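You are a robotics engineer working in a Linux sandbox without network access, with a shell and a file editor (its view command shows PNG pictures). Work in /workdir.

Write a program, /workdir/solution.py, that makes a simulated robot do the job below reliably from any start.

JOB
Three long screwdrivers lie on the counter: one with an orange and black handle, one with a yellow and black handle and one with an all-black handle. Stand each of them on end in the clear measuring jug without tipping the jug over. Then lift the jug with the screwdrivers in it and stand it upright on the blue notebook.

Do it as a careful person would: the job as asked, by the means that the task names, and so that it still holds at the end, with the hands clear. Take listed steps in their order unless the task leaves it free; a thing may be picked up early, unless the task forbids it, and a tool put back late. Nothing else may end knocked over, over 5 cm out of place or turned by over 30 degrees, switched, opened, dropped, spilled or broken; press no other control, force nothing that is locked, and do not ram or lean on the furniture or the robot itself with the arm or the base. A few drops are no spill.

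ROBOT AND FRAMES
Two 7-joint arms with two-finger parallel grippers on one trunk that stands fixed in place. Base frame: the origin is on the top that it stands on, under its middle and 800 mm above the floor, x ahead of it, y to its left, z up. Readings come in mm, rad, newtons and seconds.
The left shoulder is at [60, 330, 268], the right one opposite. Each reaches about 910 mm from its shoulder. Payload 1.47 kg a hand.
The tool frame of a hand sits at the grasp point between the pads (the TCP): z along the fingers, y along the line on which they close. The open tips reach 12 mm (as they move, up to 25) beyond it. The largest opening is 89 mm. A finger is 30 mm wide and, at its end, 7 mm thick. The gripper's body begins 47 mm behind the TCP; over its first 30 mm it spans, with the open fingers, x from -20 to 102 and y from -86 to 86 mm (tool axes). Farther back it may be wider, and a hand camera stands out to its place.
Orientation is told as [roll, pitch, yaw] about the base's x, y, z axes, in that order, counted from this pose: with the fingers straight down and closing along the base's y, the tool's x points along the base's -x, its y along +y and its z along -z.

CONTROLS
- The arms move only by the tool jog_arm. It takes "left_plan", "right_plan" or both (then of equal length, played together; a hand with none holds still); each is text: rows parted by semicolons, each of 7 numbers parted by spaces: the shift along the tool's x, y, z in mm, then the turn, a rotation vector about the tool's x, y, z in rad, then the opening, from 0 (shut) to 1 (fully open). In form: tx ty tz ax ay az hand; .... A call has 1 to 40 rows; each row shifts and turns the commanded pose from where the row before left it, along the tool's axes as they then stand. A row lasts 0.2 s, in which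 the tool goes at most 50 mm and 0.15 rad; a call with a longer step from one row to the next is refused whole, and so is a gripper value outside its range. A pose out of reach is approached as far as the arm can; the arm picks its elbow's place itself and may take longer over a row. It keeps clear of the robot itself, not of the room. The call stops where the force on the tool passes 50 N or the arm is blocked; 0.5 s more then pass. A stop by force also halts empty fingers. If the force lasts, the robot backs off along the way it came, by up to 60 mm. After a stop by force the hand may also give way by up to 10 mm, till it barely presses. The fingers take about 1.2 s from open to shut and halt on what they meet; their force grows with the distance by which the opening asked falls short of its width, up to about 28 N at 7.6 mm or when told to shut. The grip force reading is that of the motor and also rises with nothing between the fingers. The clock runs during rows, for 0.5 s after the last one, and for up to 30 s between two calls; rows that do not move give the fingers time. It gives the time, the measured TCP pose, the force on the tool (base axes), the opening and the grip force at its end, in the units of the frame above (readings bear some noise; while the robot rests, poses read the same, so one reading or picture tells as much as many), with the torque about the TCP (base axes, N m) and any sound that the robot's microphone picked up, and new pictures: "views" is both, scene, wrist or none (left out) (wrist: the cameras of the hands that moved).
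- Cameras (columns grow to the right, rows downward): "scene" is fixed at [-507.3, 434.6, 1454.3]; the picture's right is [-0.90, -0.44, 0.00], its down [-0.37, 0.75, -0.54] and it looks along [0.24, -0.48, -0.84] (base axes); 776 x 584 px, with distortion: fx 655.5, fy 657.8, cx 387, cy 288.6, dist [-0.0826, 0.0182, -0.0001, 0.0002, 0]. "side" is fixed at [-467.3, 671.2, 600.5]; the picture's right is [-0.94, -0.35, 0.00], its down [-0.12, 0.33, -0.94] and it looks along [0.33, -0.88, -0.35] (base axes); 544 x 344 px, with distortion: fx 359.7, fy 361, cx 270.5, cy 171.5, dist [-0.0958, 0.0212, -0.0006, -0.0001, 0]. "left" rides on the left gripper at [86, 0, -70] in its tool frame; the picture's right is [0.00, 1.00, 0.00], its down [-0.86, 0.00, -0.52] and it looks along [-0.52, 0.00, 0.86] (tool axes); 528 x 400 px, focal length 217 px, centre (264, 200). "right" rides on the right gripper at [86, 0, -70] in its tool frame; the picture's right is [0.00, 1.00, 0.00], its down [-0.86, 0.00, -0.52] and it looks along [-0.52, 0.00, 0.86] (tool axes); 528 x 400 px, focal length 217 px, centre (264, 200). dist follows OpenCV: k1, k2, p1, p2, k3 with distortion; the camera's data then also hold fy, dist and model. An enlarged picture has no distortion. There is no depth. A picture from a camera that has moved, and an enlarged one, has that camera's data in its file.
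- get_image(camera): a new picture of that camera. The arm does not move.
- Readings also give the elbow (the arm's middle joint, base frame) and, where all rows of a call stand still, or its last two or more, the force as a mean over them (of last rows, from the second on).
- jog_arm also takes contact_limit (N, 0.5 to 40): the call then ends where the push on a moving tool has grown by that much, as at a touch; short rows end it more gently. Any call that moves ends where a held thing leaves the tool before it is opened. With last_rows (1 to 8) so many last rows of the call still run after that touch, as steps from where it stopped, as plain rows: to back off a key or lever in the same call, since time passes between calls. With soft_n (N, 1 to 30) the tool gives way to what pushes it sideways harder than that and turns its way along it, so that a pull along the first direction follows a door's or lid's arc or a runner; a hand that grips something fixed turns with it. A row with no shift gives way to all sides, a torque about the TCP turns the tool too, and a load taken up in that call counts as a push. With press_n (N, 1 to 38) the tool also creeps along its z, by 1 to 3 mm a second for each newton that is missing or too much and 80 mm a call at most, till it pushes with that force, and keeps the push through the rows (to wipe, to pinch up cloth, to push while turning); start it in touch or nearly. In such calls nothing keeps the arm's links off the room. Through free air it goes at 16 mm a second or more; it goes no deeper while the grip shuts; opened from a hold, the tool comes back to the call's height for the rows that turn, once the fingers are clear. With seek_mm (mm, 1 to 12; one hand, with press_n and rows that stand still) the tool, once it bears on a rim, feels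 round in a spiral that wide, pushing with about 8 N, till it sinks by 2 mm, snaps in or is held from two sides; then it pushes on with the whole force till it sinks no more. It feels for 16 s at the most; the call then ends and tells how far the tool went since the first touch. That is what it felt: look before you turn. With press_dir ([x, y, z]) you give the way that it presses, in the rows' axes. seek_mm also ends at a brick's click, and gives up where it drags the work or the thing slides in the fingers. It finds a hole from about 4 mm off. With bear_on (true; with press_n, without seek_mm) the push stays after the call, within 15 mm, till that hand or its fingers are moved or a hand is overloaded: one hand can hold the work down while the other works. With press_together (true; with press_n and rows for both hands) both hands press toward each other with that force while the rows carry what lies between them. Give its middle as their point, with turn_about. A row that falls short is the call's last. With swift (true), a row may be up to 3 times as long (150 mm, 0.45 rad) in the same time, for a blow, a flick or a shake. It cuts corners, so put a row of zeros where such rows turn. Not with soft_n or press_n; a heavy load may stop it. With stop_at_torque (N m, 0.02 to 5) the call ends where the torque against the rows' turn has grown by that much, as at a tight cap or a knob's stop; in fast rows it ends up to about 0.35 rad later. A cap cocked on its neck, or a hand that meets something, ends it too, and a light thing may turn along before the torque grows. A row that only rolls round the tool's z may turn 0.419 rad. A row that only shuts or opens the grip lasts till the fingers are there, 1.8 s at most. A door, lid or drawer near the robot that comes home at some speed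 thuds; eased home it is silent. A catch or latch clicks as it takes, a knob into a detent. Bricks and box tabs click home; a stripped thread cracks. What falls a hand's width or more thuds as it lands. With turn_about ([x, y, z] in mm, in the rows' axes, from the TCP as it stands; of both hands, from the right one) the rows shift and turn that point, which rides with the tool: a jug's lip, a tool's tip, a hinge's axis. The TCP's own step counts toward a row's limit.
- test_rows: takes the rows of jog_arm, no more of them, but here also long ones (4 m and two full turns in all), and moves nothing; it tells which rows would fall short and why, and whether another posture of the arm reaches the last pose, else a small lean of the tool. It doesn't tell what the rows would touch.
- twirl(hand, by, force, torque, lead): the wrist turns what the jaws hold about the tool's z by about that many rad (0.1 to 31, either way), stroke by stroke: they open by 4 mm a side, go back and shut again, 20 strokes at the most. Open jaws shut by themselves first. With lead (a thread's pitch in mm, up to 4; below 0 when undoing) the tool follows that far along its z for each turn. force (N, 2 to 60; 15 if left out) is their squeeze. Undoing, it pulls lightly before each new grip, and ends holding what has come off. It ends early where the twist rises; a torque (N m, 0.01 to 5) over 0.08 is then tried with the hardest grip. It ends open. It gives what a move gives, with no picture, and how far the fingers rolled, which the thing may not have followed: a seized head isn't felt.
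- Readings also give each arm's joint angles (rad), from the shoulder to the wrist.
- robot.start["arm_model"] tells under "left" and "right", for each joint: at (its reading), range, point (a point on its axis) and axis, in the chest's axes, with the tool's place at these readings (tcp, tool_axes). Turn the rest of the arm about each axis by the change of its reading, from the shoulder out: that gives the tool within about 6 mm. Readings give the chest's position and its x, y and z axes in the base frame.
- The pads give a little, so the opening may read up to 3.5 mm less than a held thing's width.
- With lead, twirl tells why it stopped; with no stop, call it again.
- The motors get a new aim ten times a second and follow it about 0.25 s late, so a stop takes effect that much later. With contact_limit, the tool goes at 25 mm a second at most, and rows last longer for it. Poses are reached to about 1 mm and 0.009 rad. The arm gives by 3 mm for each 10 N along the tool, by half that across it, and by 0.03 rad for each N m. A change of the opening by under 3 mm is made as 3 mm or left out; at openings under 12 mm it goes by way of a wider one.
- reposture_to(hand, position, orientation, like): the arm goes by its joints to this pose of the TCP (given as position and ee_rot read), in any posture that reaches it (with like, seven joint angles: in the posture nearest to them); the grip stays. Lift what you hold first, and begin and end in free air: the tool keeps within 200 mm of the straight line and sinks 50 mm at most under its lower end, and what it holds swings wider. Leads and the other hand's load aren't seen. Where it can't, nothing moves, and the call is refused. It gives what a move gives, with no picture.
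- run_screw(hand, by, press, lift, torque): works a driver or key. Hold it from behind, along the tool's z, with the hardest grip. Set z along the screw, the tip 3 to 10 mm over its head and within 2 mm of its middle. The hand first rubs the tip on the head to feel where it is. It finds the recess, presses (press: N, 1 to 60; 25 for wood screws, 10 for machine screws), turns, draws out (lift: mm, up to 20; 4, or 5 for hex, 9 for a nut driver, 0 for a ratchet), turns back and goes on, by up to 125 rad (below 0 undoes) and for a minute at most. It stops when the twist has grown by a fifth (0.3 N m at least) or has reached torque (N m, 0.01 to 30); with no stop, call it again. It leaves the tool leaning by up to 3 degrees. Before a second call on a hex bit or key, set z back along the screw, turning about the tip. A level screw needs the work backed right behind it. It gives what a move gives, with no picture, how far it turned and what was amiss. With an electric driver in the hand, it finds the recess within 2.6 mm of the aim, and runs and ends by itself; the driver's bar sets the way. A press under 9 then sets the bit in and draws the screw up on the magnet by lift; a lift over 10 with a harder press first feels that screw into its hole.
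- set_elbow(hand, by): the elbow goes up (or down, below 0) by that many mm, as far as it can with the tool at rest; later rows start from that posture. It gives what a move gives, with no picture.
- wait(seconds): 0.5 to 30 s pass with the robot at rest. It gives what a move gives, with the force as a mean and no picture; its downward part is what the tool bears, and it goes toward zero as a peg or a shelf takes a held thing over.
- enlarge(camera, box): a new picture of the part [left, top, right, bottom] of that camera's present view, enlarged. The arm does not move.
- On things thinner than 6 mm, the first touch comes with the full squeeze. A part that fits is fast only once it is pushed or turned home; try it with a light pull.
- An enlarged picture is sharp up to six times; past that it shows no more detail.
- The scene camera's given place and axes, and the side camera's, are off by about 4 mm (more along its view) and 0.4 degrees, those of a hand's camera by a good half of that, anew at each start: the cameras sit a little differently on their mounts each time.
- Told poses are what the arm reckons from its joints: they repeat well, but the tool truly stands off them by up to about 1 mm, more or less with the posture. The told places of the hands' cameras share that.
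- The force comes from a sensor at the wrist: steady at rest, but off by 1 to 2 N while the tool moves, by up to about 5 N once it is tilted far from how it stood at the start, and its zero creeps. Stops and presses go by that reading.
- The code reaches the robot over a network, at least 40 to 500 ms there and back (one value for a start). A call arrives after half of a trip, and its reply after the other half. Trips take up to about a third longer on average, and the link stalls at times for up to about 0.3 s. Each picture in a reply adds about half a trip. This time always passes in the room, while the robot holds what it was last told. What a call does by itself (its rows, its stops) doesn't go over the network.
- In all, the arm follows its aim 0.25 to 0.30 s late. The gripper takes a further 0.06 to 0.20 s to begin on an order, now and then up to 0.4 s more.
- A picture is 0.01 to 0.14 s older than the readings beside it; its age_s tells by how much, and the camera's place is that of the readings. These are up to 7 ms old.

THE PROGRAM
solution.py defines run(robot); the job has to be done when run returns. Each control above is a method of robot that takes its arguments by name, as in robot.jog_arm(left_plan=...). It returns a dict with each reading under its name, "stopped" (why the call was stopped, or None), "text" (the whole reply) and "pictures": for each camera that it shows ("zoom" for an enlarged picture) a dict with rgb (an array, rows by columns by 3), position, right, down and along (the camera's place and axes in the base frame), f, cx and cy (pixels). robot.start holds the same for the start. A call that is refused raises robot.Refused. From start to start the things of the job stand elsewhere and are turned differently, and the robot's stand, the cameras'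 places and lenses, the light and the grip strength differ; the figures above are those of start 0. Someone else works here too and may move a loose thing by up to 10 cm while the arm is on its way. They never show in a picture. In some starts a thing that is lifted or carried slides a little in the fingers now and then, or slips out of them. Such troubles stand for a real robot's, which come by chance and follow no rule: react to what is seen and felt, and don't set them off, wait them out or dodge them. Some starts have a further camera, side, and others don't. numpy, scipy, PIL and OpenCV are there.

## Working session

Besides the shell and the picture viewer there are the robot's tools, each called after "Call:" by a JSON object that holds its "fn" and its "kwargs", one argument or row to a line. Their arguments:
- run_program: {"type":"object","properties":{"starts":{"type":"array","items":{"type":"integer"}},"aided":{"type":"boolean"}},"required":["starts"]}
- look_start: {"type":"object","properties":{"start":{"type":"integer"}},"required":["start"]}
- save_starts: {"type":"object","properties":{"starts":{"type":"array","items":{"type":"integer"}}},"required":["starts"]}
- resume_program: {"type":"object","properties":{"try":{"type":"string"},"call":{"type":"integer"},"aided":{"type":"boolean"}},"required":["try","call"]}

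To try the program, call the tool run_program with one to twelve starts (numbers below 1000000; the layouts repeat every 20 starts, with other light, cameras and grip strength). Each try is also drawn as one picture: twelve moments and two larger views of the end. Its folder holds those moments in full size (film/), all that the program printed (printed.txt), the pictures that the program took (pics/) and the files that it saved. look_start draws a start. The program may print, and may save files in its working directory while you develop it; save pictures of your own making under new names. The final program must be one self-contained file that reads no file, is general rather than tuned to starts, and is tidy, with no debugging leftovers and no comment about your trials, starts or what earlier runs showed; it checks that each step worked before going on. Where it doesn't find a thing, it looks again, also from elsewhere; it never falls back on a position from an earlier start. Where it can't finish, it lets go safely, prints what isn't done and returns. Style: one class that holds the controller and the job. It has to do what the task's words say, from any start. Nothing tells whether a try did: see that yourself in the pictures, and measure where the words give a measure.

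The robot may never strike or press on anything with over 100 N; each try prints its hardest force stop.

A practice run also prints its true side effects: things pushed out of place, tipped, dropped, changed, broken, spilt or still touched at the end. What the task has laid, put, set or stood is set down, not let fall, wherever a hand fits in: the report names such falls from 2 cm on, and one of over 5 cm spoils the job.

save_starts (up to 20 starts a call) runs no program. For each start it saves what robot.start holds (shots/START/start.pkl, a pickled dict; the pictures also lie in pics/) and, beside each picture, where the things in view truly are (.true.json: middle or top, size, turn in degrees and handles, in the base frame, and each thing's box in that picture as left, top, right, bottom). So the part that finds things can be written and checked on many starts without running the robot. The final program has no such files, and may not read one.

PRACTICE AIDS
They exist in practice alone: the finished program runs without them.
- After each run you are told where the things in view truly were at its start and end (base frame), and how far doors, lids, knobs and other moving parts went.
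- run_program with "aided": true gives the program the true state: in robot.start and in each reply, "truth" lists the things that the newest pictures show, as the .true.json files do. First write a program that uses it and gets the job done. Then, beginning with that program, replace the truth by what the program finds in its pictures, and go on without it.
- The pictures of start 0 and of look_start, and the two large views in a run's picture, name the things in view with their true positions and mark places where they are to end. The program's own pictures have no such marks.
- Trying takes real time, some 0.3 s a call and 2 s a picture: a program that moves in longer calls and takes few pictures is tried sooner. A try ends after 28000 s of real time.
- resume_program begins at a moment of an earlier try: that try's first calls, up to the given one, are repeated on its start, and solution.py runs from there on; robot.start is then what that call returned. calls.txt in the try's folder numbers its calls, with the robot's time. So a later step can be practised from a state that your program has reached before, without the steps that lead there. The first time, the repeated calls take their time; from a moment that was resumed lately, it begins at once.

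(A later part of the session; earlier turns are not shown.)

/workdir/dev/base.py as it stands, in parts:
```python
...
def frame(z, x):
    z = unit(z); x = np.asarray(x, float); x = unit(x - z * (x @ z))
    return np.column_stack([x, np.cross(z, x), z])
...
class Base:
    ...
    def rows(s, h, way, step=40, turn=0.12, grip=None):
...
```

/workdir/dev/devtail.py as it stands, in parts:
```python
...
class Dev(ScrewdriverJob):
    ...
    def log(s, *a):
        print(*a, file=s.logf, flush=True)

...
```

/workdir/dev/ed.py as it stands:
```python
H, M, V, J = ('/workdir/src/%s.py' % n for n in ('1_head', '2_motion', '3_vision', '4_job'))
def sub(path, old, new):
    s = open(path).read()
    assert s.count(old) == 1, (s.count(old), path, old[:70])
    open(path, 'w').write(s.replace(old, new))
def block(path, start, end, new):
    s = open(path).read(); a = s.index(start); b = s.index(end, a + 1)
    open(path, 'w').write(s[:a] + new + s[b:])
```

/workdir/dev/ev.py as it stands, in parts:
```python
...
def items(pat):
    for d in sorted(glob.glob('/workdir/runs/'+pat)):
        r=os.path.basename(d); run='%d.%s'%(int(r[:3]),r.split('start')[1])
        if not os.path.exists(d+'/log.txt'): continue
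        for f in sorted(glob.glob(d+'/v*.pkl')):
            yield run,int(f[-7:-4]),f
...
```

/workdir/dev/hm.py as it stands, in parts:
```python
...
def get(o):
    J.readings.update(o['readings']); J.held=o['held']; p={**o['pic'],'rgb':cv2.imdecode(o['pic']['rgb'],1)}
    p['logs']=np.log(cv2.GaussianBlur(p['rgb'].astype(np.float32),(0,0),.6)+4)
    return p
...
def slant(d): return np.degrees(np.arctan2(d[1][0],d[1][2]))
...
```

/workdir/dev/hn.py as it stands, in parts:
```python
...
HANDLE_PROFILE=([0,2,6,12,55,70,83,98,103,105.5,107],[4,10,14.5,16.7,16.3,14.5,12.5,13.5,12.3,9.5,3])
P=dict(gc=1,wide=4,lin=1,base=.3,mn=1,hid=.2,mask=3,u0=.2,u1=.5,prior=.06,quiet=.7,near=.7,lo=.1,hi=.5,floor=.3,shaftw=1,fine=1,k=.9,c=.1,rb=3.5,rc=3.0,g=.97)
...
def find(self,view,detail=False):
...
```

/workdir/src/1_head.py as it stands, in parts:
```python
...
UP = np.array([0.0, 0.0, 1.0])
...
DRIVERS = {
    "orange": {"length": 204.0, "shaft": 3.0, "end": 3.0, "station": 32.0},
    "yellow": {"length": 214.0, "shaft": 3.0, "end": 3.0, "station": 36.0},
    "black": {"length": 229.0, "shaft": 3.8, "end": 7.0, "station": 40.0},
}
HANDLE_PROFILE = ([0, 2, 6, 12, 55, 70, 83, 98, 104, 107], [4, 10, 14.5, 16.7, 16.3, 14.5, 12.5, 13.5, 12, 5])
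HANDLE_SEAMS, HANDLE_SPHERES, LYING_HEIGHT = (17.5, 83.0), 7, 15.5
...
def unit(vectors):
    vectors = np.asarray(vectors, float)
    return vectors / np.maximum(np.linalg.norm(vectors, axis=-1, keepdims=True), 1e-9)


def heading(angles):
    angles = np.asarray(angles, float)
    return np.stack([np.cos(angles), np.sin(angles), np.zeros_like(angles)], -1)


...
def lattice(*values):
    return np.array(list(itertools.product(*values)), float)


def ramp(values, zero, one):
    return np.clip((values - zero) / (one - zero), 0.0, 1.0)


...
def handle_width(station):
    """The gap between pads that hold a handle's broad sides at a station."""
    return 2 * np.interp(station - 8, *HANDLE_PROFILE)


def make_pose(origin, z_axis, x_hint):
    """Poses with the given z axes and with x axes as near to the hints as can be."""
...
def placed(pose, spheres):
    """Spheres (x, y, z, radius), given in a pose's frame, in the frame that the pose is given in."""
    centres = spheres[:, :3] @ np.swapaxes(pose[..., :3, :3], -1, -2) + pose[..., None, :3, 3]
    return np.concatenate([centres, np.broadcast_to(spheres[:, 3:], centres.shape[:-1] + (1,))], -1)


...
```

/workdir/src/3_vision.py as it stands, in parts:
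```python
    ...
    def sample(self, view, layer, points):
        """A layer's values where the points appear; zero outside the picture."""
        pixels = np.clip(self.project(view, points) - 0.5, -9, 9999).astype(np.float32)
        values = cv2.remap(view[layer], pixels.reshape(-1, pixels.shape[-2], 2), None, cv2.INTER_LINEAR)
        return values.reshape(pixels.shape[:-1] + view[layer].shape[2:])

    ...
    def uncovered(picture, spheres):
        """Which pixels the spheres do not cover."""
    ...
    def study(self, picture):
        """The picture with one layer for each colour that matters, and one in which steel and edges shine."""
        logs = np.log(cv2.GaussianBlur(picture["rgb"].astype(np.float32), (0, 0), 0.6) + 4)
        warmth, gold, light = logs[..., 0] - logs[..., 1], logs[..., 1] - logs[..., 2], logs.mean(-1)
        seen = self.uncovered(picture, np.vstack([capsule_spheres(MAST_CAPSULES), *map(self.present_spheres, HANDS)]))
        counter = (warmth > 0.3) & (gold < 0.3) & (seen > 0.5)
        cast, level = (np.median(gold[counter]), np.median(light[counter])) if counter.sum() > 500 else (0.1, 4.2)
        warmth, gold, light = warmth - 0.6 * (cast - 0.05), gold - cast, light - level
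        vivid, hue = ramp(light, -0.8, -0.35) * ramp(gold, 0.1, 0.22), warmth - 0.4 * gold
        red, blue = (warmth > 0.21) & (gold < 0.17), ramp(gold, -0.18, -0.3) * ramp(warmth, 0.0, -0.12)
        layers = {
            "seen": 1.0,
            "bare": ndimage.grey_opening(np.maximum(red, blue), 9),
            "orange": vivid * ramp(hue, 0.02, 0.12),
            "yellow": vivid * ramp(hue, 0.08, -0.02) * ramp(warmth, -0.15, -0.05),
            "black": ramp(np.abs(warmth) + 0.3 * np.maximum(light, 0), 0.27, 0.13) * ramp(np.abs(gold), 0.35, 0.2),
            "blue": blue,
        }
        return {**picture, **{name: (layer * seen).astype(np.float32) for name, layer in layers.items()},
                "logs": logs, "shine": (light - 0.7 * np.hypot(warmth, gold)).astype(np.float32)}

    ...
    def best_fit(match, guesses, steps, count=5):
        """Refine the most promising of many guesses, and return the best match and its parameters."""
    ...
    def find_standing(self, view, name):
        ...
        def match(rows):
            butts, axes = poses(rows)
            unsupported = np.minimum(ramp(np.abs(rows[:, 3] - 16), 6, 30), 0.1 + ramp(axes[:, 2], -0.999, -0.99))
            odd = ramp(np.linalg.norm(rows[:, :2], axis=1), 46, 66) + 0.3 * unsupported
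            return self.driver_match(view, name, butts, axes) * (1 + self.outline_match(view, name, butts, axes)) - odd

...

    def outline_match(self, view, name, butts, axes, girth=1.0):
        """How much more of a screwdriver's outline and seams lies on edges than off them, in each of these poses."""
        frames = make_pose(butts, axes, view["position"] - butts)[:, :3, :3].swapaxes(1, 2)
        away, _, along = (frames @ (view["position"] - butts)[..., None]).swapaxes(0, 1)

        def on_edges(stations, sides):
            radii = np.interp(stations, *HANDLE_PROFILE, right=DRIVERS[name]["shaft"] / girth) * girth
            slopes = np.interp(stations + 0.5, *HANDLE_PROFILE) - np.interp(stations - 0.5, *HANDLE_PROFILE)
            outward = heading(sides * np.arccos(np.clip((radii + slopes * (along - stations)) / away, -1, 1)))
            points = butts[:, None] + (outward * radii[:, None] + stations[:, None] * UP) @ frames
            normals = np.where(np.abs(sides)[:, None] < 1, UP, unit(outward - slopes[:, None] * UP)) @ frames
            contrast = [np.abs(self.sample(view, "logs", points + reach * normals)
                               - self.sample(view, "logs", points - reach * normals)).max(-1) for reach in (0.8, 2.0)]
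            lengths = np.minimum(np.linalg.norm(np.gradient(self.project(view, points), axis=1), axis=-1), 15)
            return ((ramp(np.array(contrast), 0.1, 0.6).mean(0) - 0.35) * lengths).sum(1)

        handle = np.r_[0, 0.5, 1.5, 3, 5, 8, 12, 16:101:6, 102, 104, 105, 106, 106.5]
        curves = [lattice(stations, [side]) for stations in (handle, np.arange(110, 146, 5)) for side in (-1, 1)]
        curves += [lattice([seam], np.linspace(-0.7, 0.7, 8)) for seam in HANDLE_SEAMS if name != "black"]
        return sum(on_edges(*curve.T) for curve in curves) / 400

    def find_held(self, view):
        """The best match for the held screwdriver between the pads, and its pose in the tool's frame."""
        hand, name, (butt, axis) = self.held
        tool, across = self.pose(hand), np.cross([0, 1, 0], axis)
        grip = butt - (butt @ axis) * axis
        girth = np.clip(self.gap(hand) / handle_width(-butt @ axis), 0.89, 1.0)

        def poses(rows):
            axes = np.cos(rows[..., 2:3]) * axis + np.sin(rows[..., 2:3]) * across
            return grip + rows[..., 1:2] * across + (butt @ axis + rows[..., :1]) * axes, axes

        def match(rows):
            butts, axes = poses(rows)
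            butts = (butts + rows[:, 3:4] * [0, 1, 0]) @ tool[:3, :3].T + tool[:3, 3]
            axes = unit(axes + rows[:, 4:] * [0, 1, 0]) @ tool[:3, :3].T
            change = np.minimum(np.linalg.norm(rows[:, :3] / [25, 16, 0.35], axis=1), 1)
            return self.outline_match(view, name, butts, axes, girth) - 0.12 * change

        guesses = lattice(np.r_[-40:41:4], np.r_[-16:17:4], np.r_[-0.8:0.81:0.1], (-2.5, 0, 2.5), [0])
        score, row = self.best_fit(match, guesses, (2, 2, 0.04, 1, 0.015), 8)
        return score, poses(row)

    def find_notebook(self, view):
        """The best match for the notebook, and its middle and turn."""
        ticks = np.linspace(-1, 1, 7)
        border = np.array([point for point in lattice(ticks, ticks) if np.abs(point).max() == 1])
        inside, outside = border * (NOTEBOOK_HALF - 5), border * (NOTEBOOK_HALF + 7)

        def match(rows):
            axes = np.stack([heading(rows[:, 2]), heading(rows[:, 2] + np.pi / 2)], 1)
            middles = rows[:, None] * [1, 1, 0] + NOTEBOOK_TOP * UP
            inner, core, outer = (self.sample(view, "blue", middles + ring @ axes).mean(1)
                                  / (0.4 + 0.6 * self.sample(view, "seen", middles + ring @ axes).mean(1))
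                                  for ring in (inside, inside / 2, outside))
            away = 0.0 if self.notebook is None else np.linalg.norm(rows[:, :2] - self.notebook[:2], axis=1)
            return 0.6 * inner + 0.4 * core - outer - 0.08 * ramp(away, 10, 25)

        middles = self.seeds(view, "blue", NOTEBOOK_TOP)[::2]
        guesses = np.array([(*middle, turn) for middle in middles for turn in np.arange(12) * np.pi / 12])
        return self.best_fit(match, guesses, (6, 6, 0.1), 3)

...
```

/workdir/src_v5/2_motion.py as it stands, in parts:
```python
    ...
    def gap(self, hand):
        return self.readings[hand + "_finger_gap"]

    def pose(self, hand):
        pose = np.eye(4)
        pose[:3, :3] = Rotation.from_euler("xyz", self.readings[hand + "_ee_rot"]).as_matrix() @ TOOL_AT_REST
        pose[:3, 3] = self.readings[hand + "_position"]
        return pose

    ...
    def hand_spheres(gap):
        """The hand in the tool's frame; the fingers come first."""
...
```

```bash
cd /workdir/dev; export OMP_NUM_THREADS=1 OPENBLAS_NUM_THREADS=1; cat hn.py | head -75; timeout 500 python hev.py half v=1 gc=.96 prior=.08 rb=3.4
```

```text
from hm import *
HANDLE_PROFILE=([0,2,6,12,55,70,83,98,103,105.5,107],[4,10,14.5,16.7,16.3,14.5,12.5,13.5,12.3,9.5,3])
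P=dict(gc=1,wide=4,lin=1,base=.3,mn=1,hid=.2,mask=3,u0=.2,u1=.5,prior=.06,quiet=.7,near=.7,lo=.1,hi=.5,floor=.3,shaftw=1,fine=1,k=.9,c=.1,rb=3.5,rc=3.0,g=.97)
def parts(self, view, name, butts, axes, girth=1.0):
    frames = make_pose(butts, axes, view["position"] - butts)[:, :3, :3].swapaxes(1, 2)
    away, _, along = (frames @ (view["position"] - butts)[..., None]).swapaxes(0, 1)
    def radius(stations): return np.interp(stations,HANDLE_PROFILE[0],np.array(HANDLE_PROFILE[1])*np.interp(HANDLE_PROFILE[0],(55,83),(1,P['gc'])), right=P['rb' if name=='black' else 'rc'] / girth/P['g']) * girth*P['g']
    def read(layer, points): return self.sample(view, layer, butts[:, None] + points @ frames)
    def share(values, weights): return ((values*weights).sum(1)+P['hid']*.5)/(weights.sum(1)+.5)
    def pixel(points): return np.linalg.norm(points-np.stack([away,0*away,along],-1),axis=-1,keepdims=True)/view['f']
    def edge(points, normals, weights=1.0):
        a,b,c,d=(read('logs',points+reach*normals*pixel(points)) for reach in (-P['wide'],-P['fine'],P['fine'],P['wide']))
        wide=np.abs(a-d).max(-1); A,B,C,D=np.exp([a,b,c,d]) if P['lin'] else (a,b,c,d)
        sharp=((B-C)*(A-D)).sum(-1)/(((A-D)**2).sum(-1)+1e-6)
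        return share(ramp(wide,P['lo'],P['hi'])*(P['base']+(1-P['base'])*ramp(sharp,0,P['k'])), read('seen',points)*weights)
    def sides(stations):
        l,r=oneside(np.array(stations,float),-1),oneside(np.array(stations,float),1)
        return P['mn']*np.minimum(l,r)+(1-P['mn'])*(l+r)/2
    def oneside(stations,side):
        cos=(radius(stations)+(radius(stations+1)-radius(stations-1))/2*(along-stations))/away
        outward=heading(side*np.arccos(np.clip(cos,-1,1)))
        return edge(outward*radius(stations)[:,None]+stations[:,None]*UP,outward,ramp(np.abs(cos),1,.7))
    def end(stations,offsets,sign):
        stations,front=lattice(stations,(-1,1)).T; offsets=np.array(offsets)[:,None]
        sq=radius(stations)**2-offsets**2; depth=front*np.sqrt(np.abs(sq))
        ang=np.where(sq>0,sign*np.arctan2(stations-along[...,None],away[...,None]-depth),-9)
        k=ang.argmax(-1); ang=sign*ang.max(-1)
        pts=np.stack([depth[np.arange(len(offsets)),k],offsets.T+0*k,stations[k]],-1)
        return edge(pts,sign*np.stack([np.sin(ang),0*ang,np.cos(ang)],-1))
    def seam(station,sign):
        pts=heading(np.linspace(-.7,.7,5))*radius(station)+station*UP
        shift=np.hypot(away,along-station)[...,None]/away[...,None]*UP*sign*pixel(pts)
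        gold=lambda r: read('logs',pts+r*shift)@[0,1,-1]
        return np.mean([ramp(gold(r)-gold(-r),.05,.35) for r in (P['fine'],P['wide'])],(0,2))
    out=[end((0,1,2,4,6,9,12,20),(-8,-4,0,4,8),-1),end((98,101,104,105,106,106.5),(-9,-6.5,6.5,9),1),sides(np.r_[25:81:8]),sides((86,91,96,100)),sides(np.r_[112:150:7])]
    if name!='black': out+=[seam(HANDLE_SEAMS[0],-1),seam(HANDLE_SEAMS[1],1)]
    st=np.r_[24:77:6] if name!='black' else np.r_[8:100:10]; L=read('logs',heading(0.*st)*radius(st)[:,None]+st[:,None]*UP)
    out.append((ramp(L.mean(-1)-view['level'],.5,.15)*ramp(np.abs(np.diff(L)).max(-1),.42,.25)).mean(1))
    return np.array(out+[out[4]]*int(P['shaftw']-1))
def find(self,view,detail=False):
    hand, name, (butt, axis) = self.held
    tool, across = self.pose(hand), np.cross([0, 1, 0], axis)
    grip = butt - (butt @ axis) * axis
    girth = np.clip(self.gap(hand) / handle_width(-butt @ axis), 0.89, 1.0)
    view={**view,'level':np.median(view['logs']),'seen':self.uncovered(view,placed(tool,self.hand_spheres(self.gap(hand))-[0,0,0,P['mask']]))}
    def poses(rows):
        axes = np.cos(rows[..., 2:3]) * axis + np.sin(rows[..., 2:3]) * across
        return grip + rows[..., 1:2] * across + (butt @ axis + rows[..., :1]) * axes, axes
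    def pp(rows):
        butts, axes = poses(rows)
        butts = (butts + rows[:, 3:4] * [0, 1, 0]) @ tool[:3, :3].T + tool[:3, 3]
        axes = unit(axes + rows[:, 4:] * [0, 1, 0]) @ tool[:3, :3].T
        return parts(self,view, name, butts, axes, girth)
    def match(rows):
        change = np.minimum(np.linalg.norm(rows[:, :3] / [25, 16, 0.35], axis=1), 1)
        return np.exp(np.log(P['floor']+pp(rows)).mean(0))-P['floor'] - P['prior'] * change
    guesses = lattice(np.r_[-30:31:3], np.r_[-12:13:4], np.r_[-0.6:0.61:0.1], (-2.5, 0, 2.5), [0])
    score, row = self.best_fit(match, guesses, (2, 2, 0.04, 1, 0.015), 8)
    b,a=poses(row)
    return score,(b,a),row,pp(row[None])[:,0],(b+row[3]*np.array([0,1,0]),unit(a+row[4]*np.array([0,1,0])))
if __name__=='__main__':
    ims=[]
    for k in sys.argv[1:]:
        o=BY[k]; v=get(o); t=time.time(); s,d,row,p,full=find(J,v); n=o['held'][1]
        print(k,n,'%.2f'%s,'slant %.0f->%.0f'%(slant(o['held'][2]),slant(d)),'tip %.0f'%np.linalg.norm(tip(n,d)-tip(n,o['held'][2])),row,p,'%.1fs'%(time.time()-t))
        ims.append(panel(o,v,[full],'%.2f %.0f'%(s,slant(d)),2))
    sheet(ims,min(len(ims),7),230,'/workdir/my/a.png')
first colour 73 score [0.43 0.49 0.52 0.58] tip [ 2.  5. 12. 16. 82.] back [ 0.  1. 13. 18. 20.] dslant [-2. -1.  1.  4.  5.] s2 [0.4  0.46 0.48 0.54]
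first black 45 score [0.49 0.5  0.55 0.63] tip [ 3.  7. 27. 64. 72.] back [ 0.  3. 14. 38. 58.] dslant [-17.  -9.  -1.   1.   2.] s2 [0.46 0.47 0.5  0.59]
later colour 74 score [0.43 0.51 0.56 0.63] tip [ 3.  8. 17. 20. 22.] back [ 0.  1. 11. 15. 18.] dslant [-1.  0.  2.  5.  7.] s2 [0.41 0.46 0.51 0.59]
later black 48 score [0.56 0.56 0.57 0.66] tip [ 2.  9. 24. 56. 72.] back [ 0.  4. 20. 25. 48.] dslant [-14.  -3.   1.   5.   8.] s2 [0.47 0.5  0.52 0.62]
13.23:17 black 1 0.55 42->21 tip 72 | 0.56 back 15 of 68 gap 30 [-2.  8.] [0.77 0.52 0.51 0.5  0.59 1.  ]
13.23:18 black 0 0.56 42->21 tip 71 | 0.58 back 3 of 40 gap 30 [-2.  7.] [0.79 0.53 0.51 0.51 0.57 1.  ]
17.29:134 black 1 0.65 72->72 tip 1 | 0.58 back 58 of 61 gap 30 [-1.  2.] [0.64 0.75 0.54 0.76 0.41 1.  ]
17.29:155 black 1 0.49 72->58 tip 48 | 0.50 back 3 of 35 gap 30 [ 1. -2.] [0.75 0.48 0.3  0.32 0.63 0.95]
17.33:107 orange 1 0.53 62->38 tip 82 | 0.56 back 0 of 38 gap 30 [ 0. -1.] [0.73 0.65 0.5  0.39 0.47 0.67 0.56 1.  ]
19.43:47 black 1 0.57 42->23 tip 71 | 0.60 back 9 of 44 gap 25 [-0.  1.] [0.82 0.52 0.53 0.52 0.57 1.  ]
19.43:49 black 0 0.57 42->23 tip 72 | 0.54 back 9 of 63 gap 25 [-0. -0.] [0.81 0.56 0.56 0.5  0.52 1.  ]
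19.47:19 yellow 1 0.43 120->120 tip 11 | 0.40 back 0 of 18 gap 28 [11. -0.] [0.43 0.62 0.3  0.63 0.47 0.1  0.6  0.82]
19.47:21 yellow 0 0.43 120->121 tip 12 | 0.41 back 0 of 25 gap 28 [11. -0.] [0.5  0.67 0.31 0.67 0.35 0.09 0.58 0.94]
19.48:22 black 0 0.65 54->59 tip 18 | 0.63 back 48 of 52 gap 34 [-1. -0.] [0.76 0.77 0.66 0.7  0.31 1.  ]
```

```bash
cd /workdir/dev; cp -r ../src ../src_v6; python - <<'E'
from ed import *
sub(H,'''HANDLE_PROFILE = ([0, 2, 6, 12, 55, 70, 83, 98, 104, 107], [4, 10, 14.5, 16.7, 16.3, 14.5, 12.5, 13.5, 12, 5])''',
'''HANDLE_PROFILE = ([0, 2, 6, 12, 55, 70, 83, 98, 103, 105.5, 107],
                  [4, 10, 14.5, 16.7, 16.3, 14.3, 12.1, 13.1, 11.9, 9.2, 3])''')
sub(H,'"shaft": 3.8','"shaft": 3.5')
sub(V,'''    def outline_match(self''','''    def old_outline_match(self''')
block(V,'    def find_held(self','    def find_notebook','''    def outline_match(self, view, name, butts, axes, girth=1.0):
        """How well a screwdriver's ends, flanks and seams all lie on edges in each of these poses, from 0 to 1."""
        frames = make_pose(butts, axes, view["position"] - butts)[:, :3, :3].swapaxes(1, 2)
        camera = (frames @ (view["position"] - butts)[..., None]).swapaxes(1, 2)
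        away, along = camera[..., 0], camera[..., 2]

        def radius(stations):
            return np.interp(stations, *HANDLE_PROFILE, right=DRIVERS[name]["shaft"] / girth) * girth

        def read(layer, points):
            """The points' columns: towards the camera, across the axis, and along it."""
            return self.sample(view, layer, butts[:, None] + points @ frames)

        def astride(points, normals):
            pixel = normals * np.linalg.norm(points - camera, axis=-1, keepdims=True) / view["f"]
            return np.array([read("logs", points + reach * pixel) for reach in (-4, -1, 1, 4)])

        def on_edge(points, normals, weights=1.0):
            colours, weights = astride(points, normals), weights * read("seen", points)
            wide, fine = np.exp(colours[:2]) - np.exp(colours[:1:-1])
            sharpness = ramp((wide * fine).sum(-1) / ((wide ** 2).sum(-1) + 1e-6), 0.0, 0.9)
            edges = ramp(np.abs(colours[0] - colours[3]).max(-1), 0.1, 0.5) * (0.3 + 0.7 * sharpness)
            return ((edges * weights).sum(1) + 0.1) / (weights.sum(1) + 0.5)

        def flanks(stations):
            cosines = (radius(stations) + (radius(stations + 1) - radius(stations - 1)) / 2 * (along - stations)) / away
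            sides = [heading(side * np.arccos(np.clip(cosines, -1, 1))) for side in (-1, 1)]
            return np.min([on_edge(outward * radius(stations)[:, None] + stations[:, None] * UP, outward,
                                   ramp(np.abs(cosines), 1.0, 0.7)) for outward in sides], 0)

        def end(stations, offsets, way):
            """The points that stick out most, as the camera sees them, on lengthwise cuts through an end."""
            stations, fronts = lattice(stations, (-1, 1)).T
            squares = radius(stations) ** 2 - offsets[:, None] ** 2
            cuts = np.stack(np.broadcast_arrays(fronts * np.sqrt(np.abs(squares)), offsets[:, None], stations), -1)
            sights = np.arctan2(stations - along[..., None], away[..., None] - cuts[..., 0])
            sights = np.where(squares > 0, way * sights, -np.pi)
            normals = np.sin(sights.max(-1))[..., None] * [1, 0, 0] + way * np.cos(sights.max(-1))[..., None] * UP
            return on_edge(cuts[np.arange(len(offsets)), sights.argmax(-1)], normals)

        def seam(station, way):
            points = heading(np.linspace(-0.7, 0.7, 5)) * radius(station) + station * UP
            gold = astride(points, (way * np.hypot(away, along - station) / away)[..., None] * UP) @ [0, 1, -1]
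            return ramp(gold[:1:-1] - gold[:2], 0.05, 0.35).mean((0, 2))

        grip = np.r_[8:100:10] if name == "black" else np.r_[24:77:6]
        parts = [end((0, 1, 2, 4, 6, 9, 12, 20), np.r_[-8:9:4], -1), flanks(np.r_[25:81:8]), flanks(np.r_[86:102:5]),
                 end((98, 101, 104, 105, 106, 106.5), np.r_[-9, -6.5, 6.5, 9], 1), flanks(np.r_[112:150:7]),
                 read("dull", np.c_[radius(grip), 0 * grip, grip]).mean(1)]
        parts += [seam(station, way) for station, way in zip(HANDLE_SEAMS, (-1, 1)) if name != "black"]
        return np.exp(np.log(0.3 + np.array(parts)).mean(0)) - 0.3

    def find_held(self, view):
        """The best match for the held screwdriver between the pads, and its pose in the tool's frame."""
        hand, name, (butt, axis) = self.held
        tool, across = self.pose(hand), np.cross([0, 1, 0], axis)
        view = {**view, "seen": self.uncovered(view, placed(tool, self.hand_spheres(self.gap(hand)) - [0, 0, 0, 3]))}
        grip = butt - (butt @ axis) * axis
        girth = 0.97 * np.clip(self.gap(hand) / handle_width(-butt @ axis), 0.89, 1.0)

        def poses(rows):
            axes = np.cos(rows[..., 2:3]) * axis + np.sin(rows[..., 2:3]) * across
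            return grip + rows[..., 1:2] * across + (butt @ axis + rows[..., :1]) * axes, axes

        def match(rows):
            butts, axes = poses(rows)
            butts = (butts + rows[:, 3:4] * [0, 1, 0]) @ tool[:3, :3].T + tool[:3, 3]
            axes = unit(axes + rows[:, 4:] * [0, 1, 0]) @ tool[:3, :3].T
            change = np.minimum(np.linalg.norm(rows[:, :3] / [25, 16, 0.35], axis=1), 1)
            return self.outline_match(view, name, butts, axes, girth) - 0.08 * change

        guesses = lattice(np.r_[-33:34:3], np.r_[-12:13:4], np.r_[-0.7:0.61:0.1], (-2.5, 0, 2.5), [0])
        score, row = self.best_fit(match, guesses, (2, 2, 0.04, 1, 0.015), 8)
        return score, poses(row)

''')
sub(V,'''        return {**picture, **{name: (layer * seen).astype(np.float32) for name, layer in layers.items()},
''','''        dull = ramp(logs.mean(-1) - np.median(logs), 0.5, 0.15) * ramp(np.abs(np.diff(logs)).max(-1), 0.42, 0.25)
        return {**picture, **{name: (layer * seen).astype(np.float32) for name, layer in layers.items()}, "dull": dull,
''')
sub(V,"(1 + self.outline_match(view, name, butts, axes)) - odd","(1 + self.old_outline_match(view, name, butts, axes)) - odd")
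E
export OMP_NUM_THREADS=1 OPENBLAS_NUM_THREADS=1; python - <<'E'
from hn import *
P.update(gc=.97,prior=.08)
for k in '19.50:24 19.51:65 17.33:111 19.40:19 17.38:18 19.47:19 19.41:17 19.46:36 17.37:101 18.28:17'.split():
    o=BY[k]; v=get(o); s,d,*_=find(J,v); v=J.study(v); t=time.time(); s2,d2=J.find_held(v); print(k,'%.2f %.0f | %.2f %.0f'%(s,slant(d),s2,slant(d2)),'%.1fs'%(time.time()-t),v['dull'].dtype)
E
sed -n 1,200p ev.py | grep -n "stand" 
```

```text
19.50:24 0.57 61 | 0.57 61 1.7s float32
19.51:65 0.58 72 | 0.57 71 1.8s float32
17.33:111 0.48 46 | 0.48 46 1.6s float32
19.40:19 0.62 58 | 0.62 58 1.4s float32
17.38:18 0.62 89 | 0.62 89 1.4s float32
19.47:19 0.44 120 | 0.43 120 1.6s float32
19.41:17 0.54 119 | 0.53 119 1.7s float32
19.46:36 0.50 118 | 0.53 118 1.6s float32
17.37:101 0.25 68 | 0.26 94 1.5s float32
18.28:17 0.13 34 | 0.13 33 1.6s float32
17:        if kind=='stand' and d['why']==['inspect_jug','close_up'] and d['standing']:
22:                sc,dr=j.find_standing(v,nm); txt+=' %s%.2f'%(nm[0].upper() if nm in j.standing else nm[0],sc)
```

```bash
cd /workdir && wc -l src/* && cat src/1_head.py
```

```text
  198 src/1_head.py
  382 src/2_motion.py
  357 src/3_vision.py
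  583 src/4_job.py
    4 src/5_tail.py
 1524 total
"""Stand three screwdrivers in the measuring jug, then stand the jug on the notebook.

Things are found by fitting their shapes to the pictures. Each screwdriver is taken near the butt, lowered
tip first until it touches the jug's floor, and left leaning on the rim. The jug is then pinched at a free
part of its wall and carried low. All moves are planned against a sphere model of the robot and a height
map of the counter. Lengths are in mm, angles in rad, and poses are 4 x 4 matrices in the base frame.
"""
import itertools

import cv2
import numpy as np
from scipy import ndimage, signal
from scipy.spatial.transform import Rotation

UP = np.array([0.0, 0.0, 1.0])
HANDS = ("left", "right")
NO_SPHERES = np.zeros((0, 4))

# The robot. Capsules are (end, end, radius); the arm's are given per link for the right arm at zero
# joint angles, from the shoulder. The left arm is its mirror image.
TOOL_AT_REST = np.diag([-1.0, 1.0, -1.0])
FULL_GAP = 89.0
CAMERA_IN_TOOL = np.array([86.0, 0.0, -70.0])
JOINT_LEVERS = np.array([600.0, 600.0, 450.0, 500.0, 250.0, 300.0, 150.0])
LINK_CAPSULES = {
    0: [((0, 0, -232), (0, 0, -110), 48), ((-55, 0, -243), (-80, 0, -243), 24)],
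    1: [((0, 0, -75), (0, 0, 0), 50), ((0, 30, 0), (0, 30, 0), 52)],
    2: [((0, 75, 0), (0, 80, 100), 50), ((0, 40, 108), (0, 0, 115), 50), ((0, 0, 150), (0, 0, 190), 48)],
    3: [((10, 0, 225), (20, 0, 260), 47), ((52, 0, 293), (52, 0, 293), 47)],
    4: [((52, -34, 293), (52, -68, 293), 47), ((32, -67, 316), (-25, -65, 385), 46),
        ((-25, -32, 392), (-25, 0, 400), 45), ((-25, 0, 440), (-25, 0, 480), 44)],
    5: [((-25, -15, 505), (-25, -58, 575), 40), ((-25, -60, 605), (-25, -62, 635), 40)],
    6: [((-25, 0, 635), (-101, 0, 630), 44), ((-101, 0, 660), (-101, 0, 720), 42)],
}
MAST_CAPSULES = [((0, 0, 25), (0, 0, 60), 50), ((-90, 0, 100), (50, 0, 100), 40), ((0, 0, 100), (-162, 0, 695), 26),
                 ((-162, 0, 695), (-164, 0, 860), 30)]
MAST_HEAD = np.array([(-164.0, 0.0, 840.0, 135.0)])
HAND_BODY = np.array([(0, -24, -72, 29), (0, 24, -72, 29), (0, 0, -70, 27), (0, -20, -100, 33), (0, 20, -100, 33),
                      (0, -14, -128, 35), (0, 14, -128, 35), (0, -45, -166, 13), (0, 45, -166, 13),
                      (-45, 0, -92, 22), (-45, 0, -112, 22), (45, 0, -115, 10), (62, 0, -102, 10),
                      (86, 0, -84, 21)], float)
FINGER_SPHERES = 18
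ARM_MARGIN, TRAVEL_MARGIN, BODY_MARGIN = 12.0, 25.0, 36.0
# Between these joint angles, and with the tool below this height, the arm takes just the posture that is asked.
EASY_JOINTS = np.array([(-2.7, -0.9, -2.7, 1.0, -2.7, -1.1, -2.7), (2.7, 0.9, 2.7, 2.85, 2.7, 2.2, 2.7)])
EASY_HEIGHT = 680.0
# Parts of one arm that must stay apart: (from this link outwards, from the links in this range, by this much).
SELF_MARGINS = ((4, 0, 2, 8.0), (6, 0, 2, BODY_MARGIN), (5, 2, 3, 25.0), (6, 3, 4, 8.0), (7, 4, 6, 8.0))

# The things. A screwdriver's pose is (butt, unit axis towards the tip); stations are counted from the butt.
DRIVERS = {
    "orange": {"length": 204.0, "shaft": 3.0, "end": 3.0, "station": 32.0},
    "yellow": {"length": 214.0, "shaft": 3.0, "end": 3.0, "station": 36.0},
    "black": {"length": 229.0, "shaft": 3.5, "end": 7.0, "station": 40.0},
}
HANDLE_PROFILE = ([0, 2, 6, 12, 55, 70, 83, 98, 103, 105.5, 107],
                  [4, 10, 14.5, 16.7, 16.3, 14.3, 12.1, 13.1, 11.9, 9.2, 3])
HANDLE_SEAMS, HANDLE_SPHERES, LYING_HEIGHT = (17.5, 83.0), 7, 15.5
# The jug's pose is (x, y, direction of its handle, height of its foot).
JUG_HEIGHT, JUG_FLOOR, RIM_RADIUS, FOOT_RADIUS = 145.0, 3.0, 59.0, 49.0
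JUG_CAPSULES = [((68, 0, 127), (88, 0, 125), 12), ((93, 0, 112), (93, 0, 42), 12),
                ((-56, -20, 141), (-68, 0, 141), 5), ((-56, 20, 141), (-68, 0, 141), 5)]
NOTEBOOK_HALF, NOTEBOOK_TOP = np.array([77.5, 105.0]), 13.0

# The map of the room.
CELL, MAP_HALF, MAP_TOP, FLAT_CLUTTER = 10.0, 1100.0, 200.0, 20.0
END_WALL_GAP = 85.0

# Matches that count as seen.
SEEN_LYING, SEEN_STANDING, SEEN_NOTEBOOK = 0.42, 0.35, 0.55
SEEN_HELD, GLIMPSED_HELD, SEEN_JUG, GLIMPSED_JUG = 0.55, 0.36, 0.33, 0.25

# The hand's openings, and how the job is done.
PICK_GAPS, RELEASE_GAP, PINCH_GAP = (62.0, 48.0), 60.0, 28.0
HOVER, CARRY_HEIGHT, PINCH_DEPTH, OVER_HANDLES = 85.0, 38.0, 10.0, 130.0
MOST_SETBACKS, MOST_VAIN_SEARCHES = 15, 6


def unit(vectors):
    vectors = np.asarray(vectors, float)
    return vectors / np.maximum(np.linalg.norm(vectors, axis=-1, keepdims=True), 1e-9)


def heading(angles):
    angles = np.asarray(angles, float)
    return np.stack([np.cos(angles), np.sin(angles), np.zeros_like(angles)], -1)


def bearing(vectors):
    return np.arctan2(vectors[..., 1], vectors[..., 0])


def angle_between(a, b):
    return np.abs((a - b + np.pi) % (2 * np.pi) - np.pi)


def lattice(*values):
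    return np.array(list(itertools.product(*values)), float)


def ramp(values, zero, one):
    return np.clip((values - zero) / (one - zero), 0.0, 1.0)


def rim_radius(from_spout):
    return RIM_RADIUS + 11.8 * np.exp(-(from_spout / 0.3) ** 2)


def handle_width(station):
    """The gap between pads that hold a handle's broad sides at a station."""
    return 2 * np.interp(station - 8, *HANDLE_PROFILE)


def make_pose(origin, z_axis, x_hint):
    """Poses with the given z axes and with x axes as near to the hints as can be."""
    origin, z_axis, x_hint = np.broadcast_arrays(origin, unit(z_axis), x_hint)
    y_axis = unit(np.cross(z_axis, x_hint))
    pose = np.zeros(origin.shape[:-1] + (4, 4))
    pose[..., :3, :] = np.stack([np.cross(y_axis, z_axis), y_axis, z_axis, origin], -1)
    pose[..., 3, 3] = 1.0
    return pose


def shifted(pose, shift):
    pose = np.array(pose)
    pose[..., :3, 3] += shift
    return pose


def placed(pose, spheres):
    """Spheres (x, y, z, radius), given in a pose's frame, in the frame that the pose is given in."""
    centres = spheres[:, :3] @ np.swapaxes(pose[..., :3, :3], -1, -2) + pose[..., None, :3, 3]
    return np.concatenate([centres, np.broadcast_to(spheres[:, 3:], centres.shape[:-1] + (1,))], -1)


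def carried(pose, driver):
    """A screwdriver's butt and axis, given in a pose's frame, in the frame that the pose is given in."""
    return pose[:3, :3] @ driver[0] + pose[:3, 3], pose[:3, :3] @ driver[1]


def capsule_spheres(capsules):
    rows = []
    for start, end, radius in capsules:
        count = int(np.ceil(np.linalg.norm(np.subtract(end, start)) / (0.9 * radius + 3))) + 1
        rows += [(*centre, radius) for centre in np.linspace(start, end, count)]
    return np.array(rows)


def sphere_gaps(spheres, others):
    """The distance from each sphere's surface to the nearest surface among the others."""
    spheres, others = spheres.astype(np.float32), others.astype(np.float32)
    a, b = spheres[..., :3], others[..., :3]
    squares = a @ (-2 * np.swapaxes(b, -1, -2)) + (a * a).sum(-1)[..., None] + (b * b).sum(-1)[..., None, :]
    return (np.sqrt(np.abs(squares)) - others[..., None, :, 3]).min(-1, initial=1e3) - spheres[..., 3]


def best_of(fits):
    return max(fits, key=lambda fit: fit[0])


def refine(score, guess, steps, rounds=6):
    """Climb from a guess to the nearest peak of a score that takes many parameter rows at once."""
    offsets = lattice(*[(0, -1, 1)] * len(guess)) * steps
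    for _ in range(rounds):
        for _ in range(3):
            values = score(guess + offsets)
            guess = guess + offsets[values.argmax()]
            if values.argmax() == 0:
                break
        offsets = offsets * 0.55
    return values.max(), guess


class ScrewdriverJob:
    """The controller and the job. A step that fails raises RuntimeError and is tried anew by its caller."""

    def __init__(self, robot):
        self.robot = robot
        self.readings = dict(robot.start)
        self.random = np.random.default_rng(0)
        self.arms = {hand: self.read_arm(hand) for hand in HANDS}
        self.opening = {hand: FULL_GAP for hand in HANDS}
        self.load = {hand: NO_SPHERES for hand in HANDS}
        self.lying, self.standing = {}, {}
        self.jug = self.notebook = self.held = self.busy_hand = None
        self.scene_error = np.zeros(2)
        self.setbacks = dict.fromkeys([*DRIVERS, "jug"], 0)
        self.vain_searches, self.variety = 0, 0.0
        self.dead_ends, self.bumps = [], NO_SPHERES
        self.finished = False
        scene = robot.start["pictures"]["scene"]
        self.focus = scene["position"] - scene["along"] * scene["position"][2] / scene["along"][2]
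        ticks = np.arange(-MAP_HALF, MAP_HALF + 1, CELL)
        self.cells = lattice(ticks, ticks, [0]).reshape(len(ticks), len(ticks), 3)
        self.heights = np.full(self.cells.shape[:2], MAP_TOP)
        self.counter = np.zeros(self.cells.shape[:2], bool)
        self.extent = self.clutter_distance = None
        self.walls = []
```

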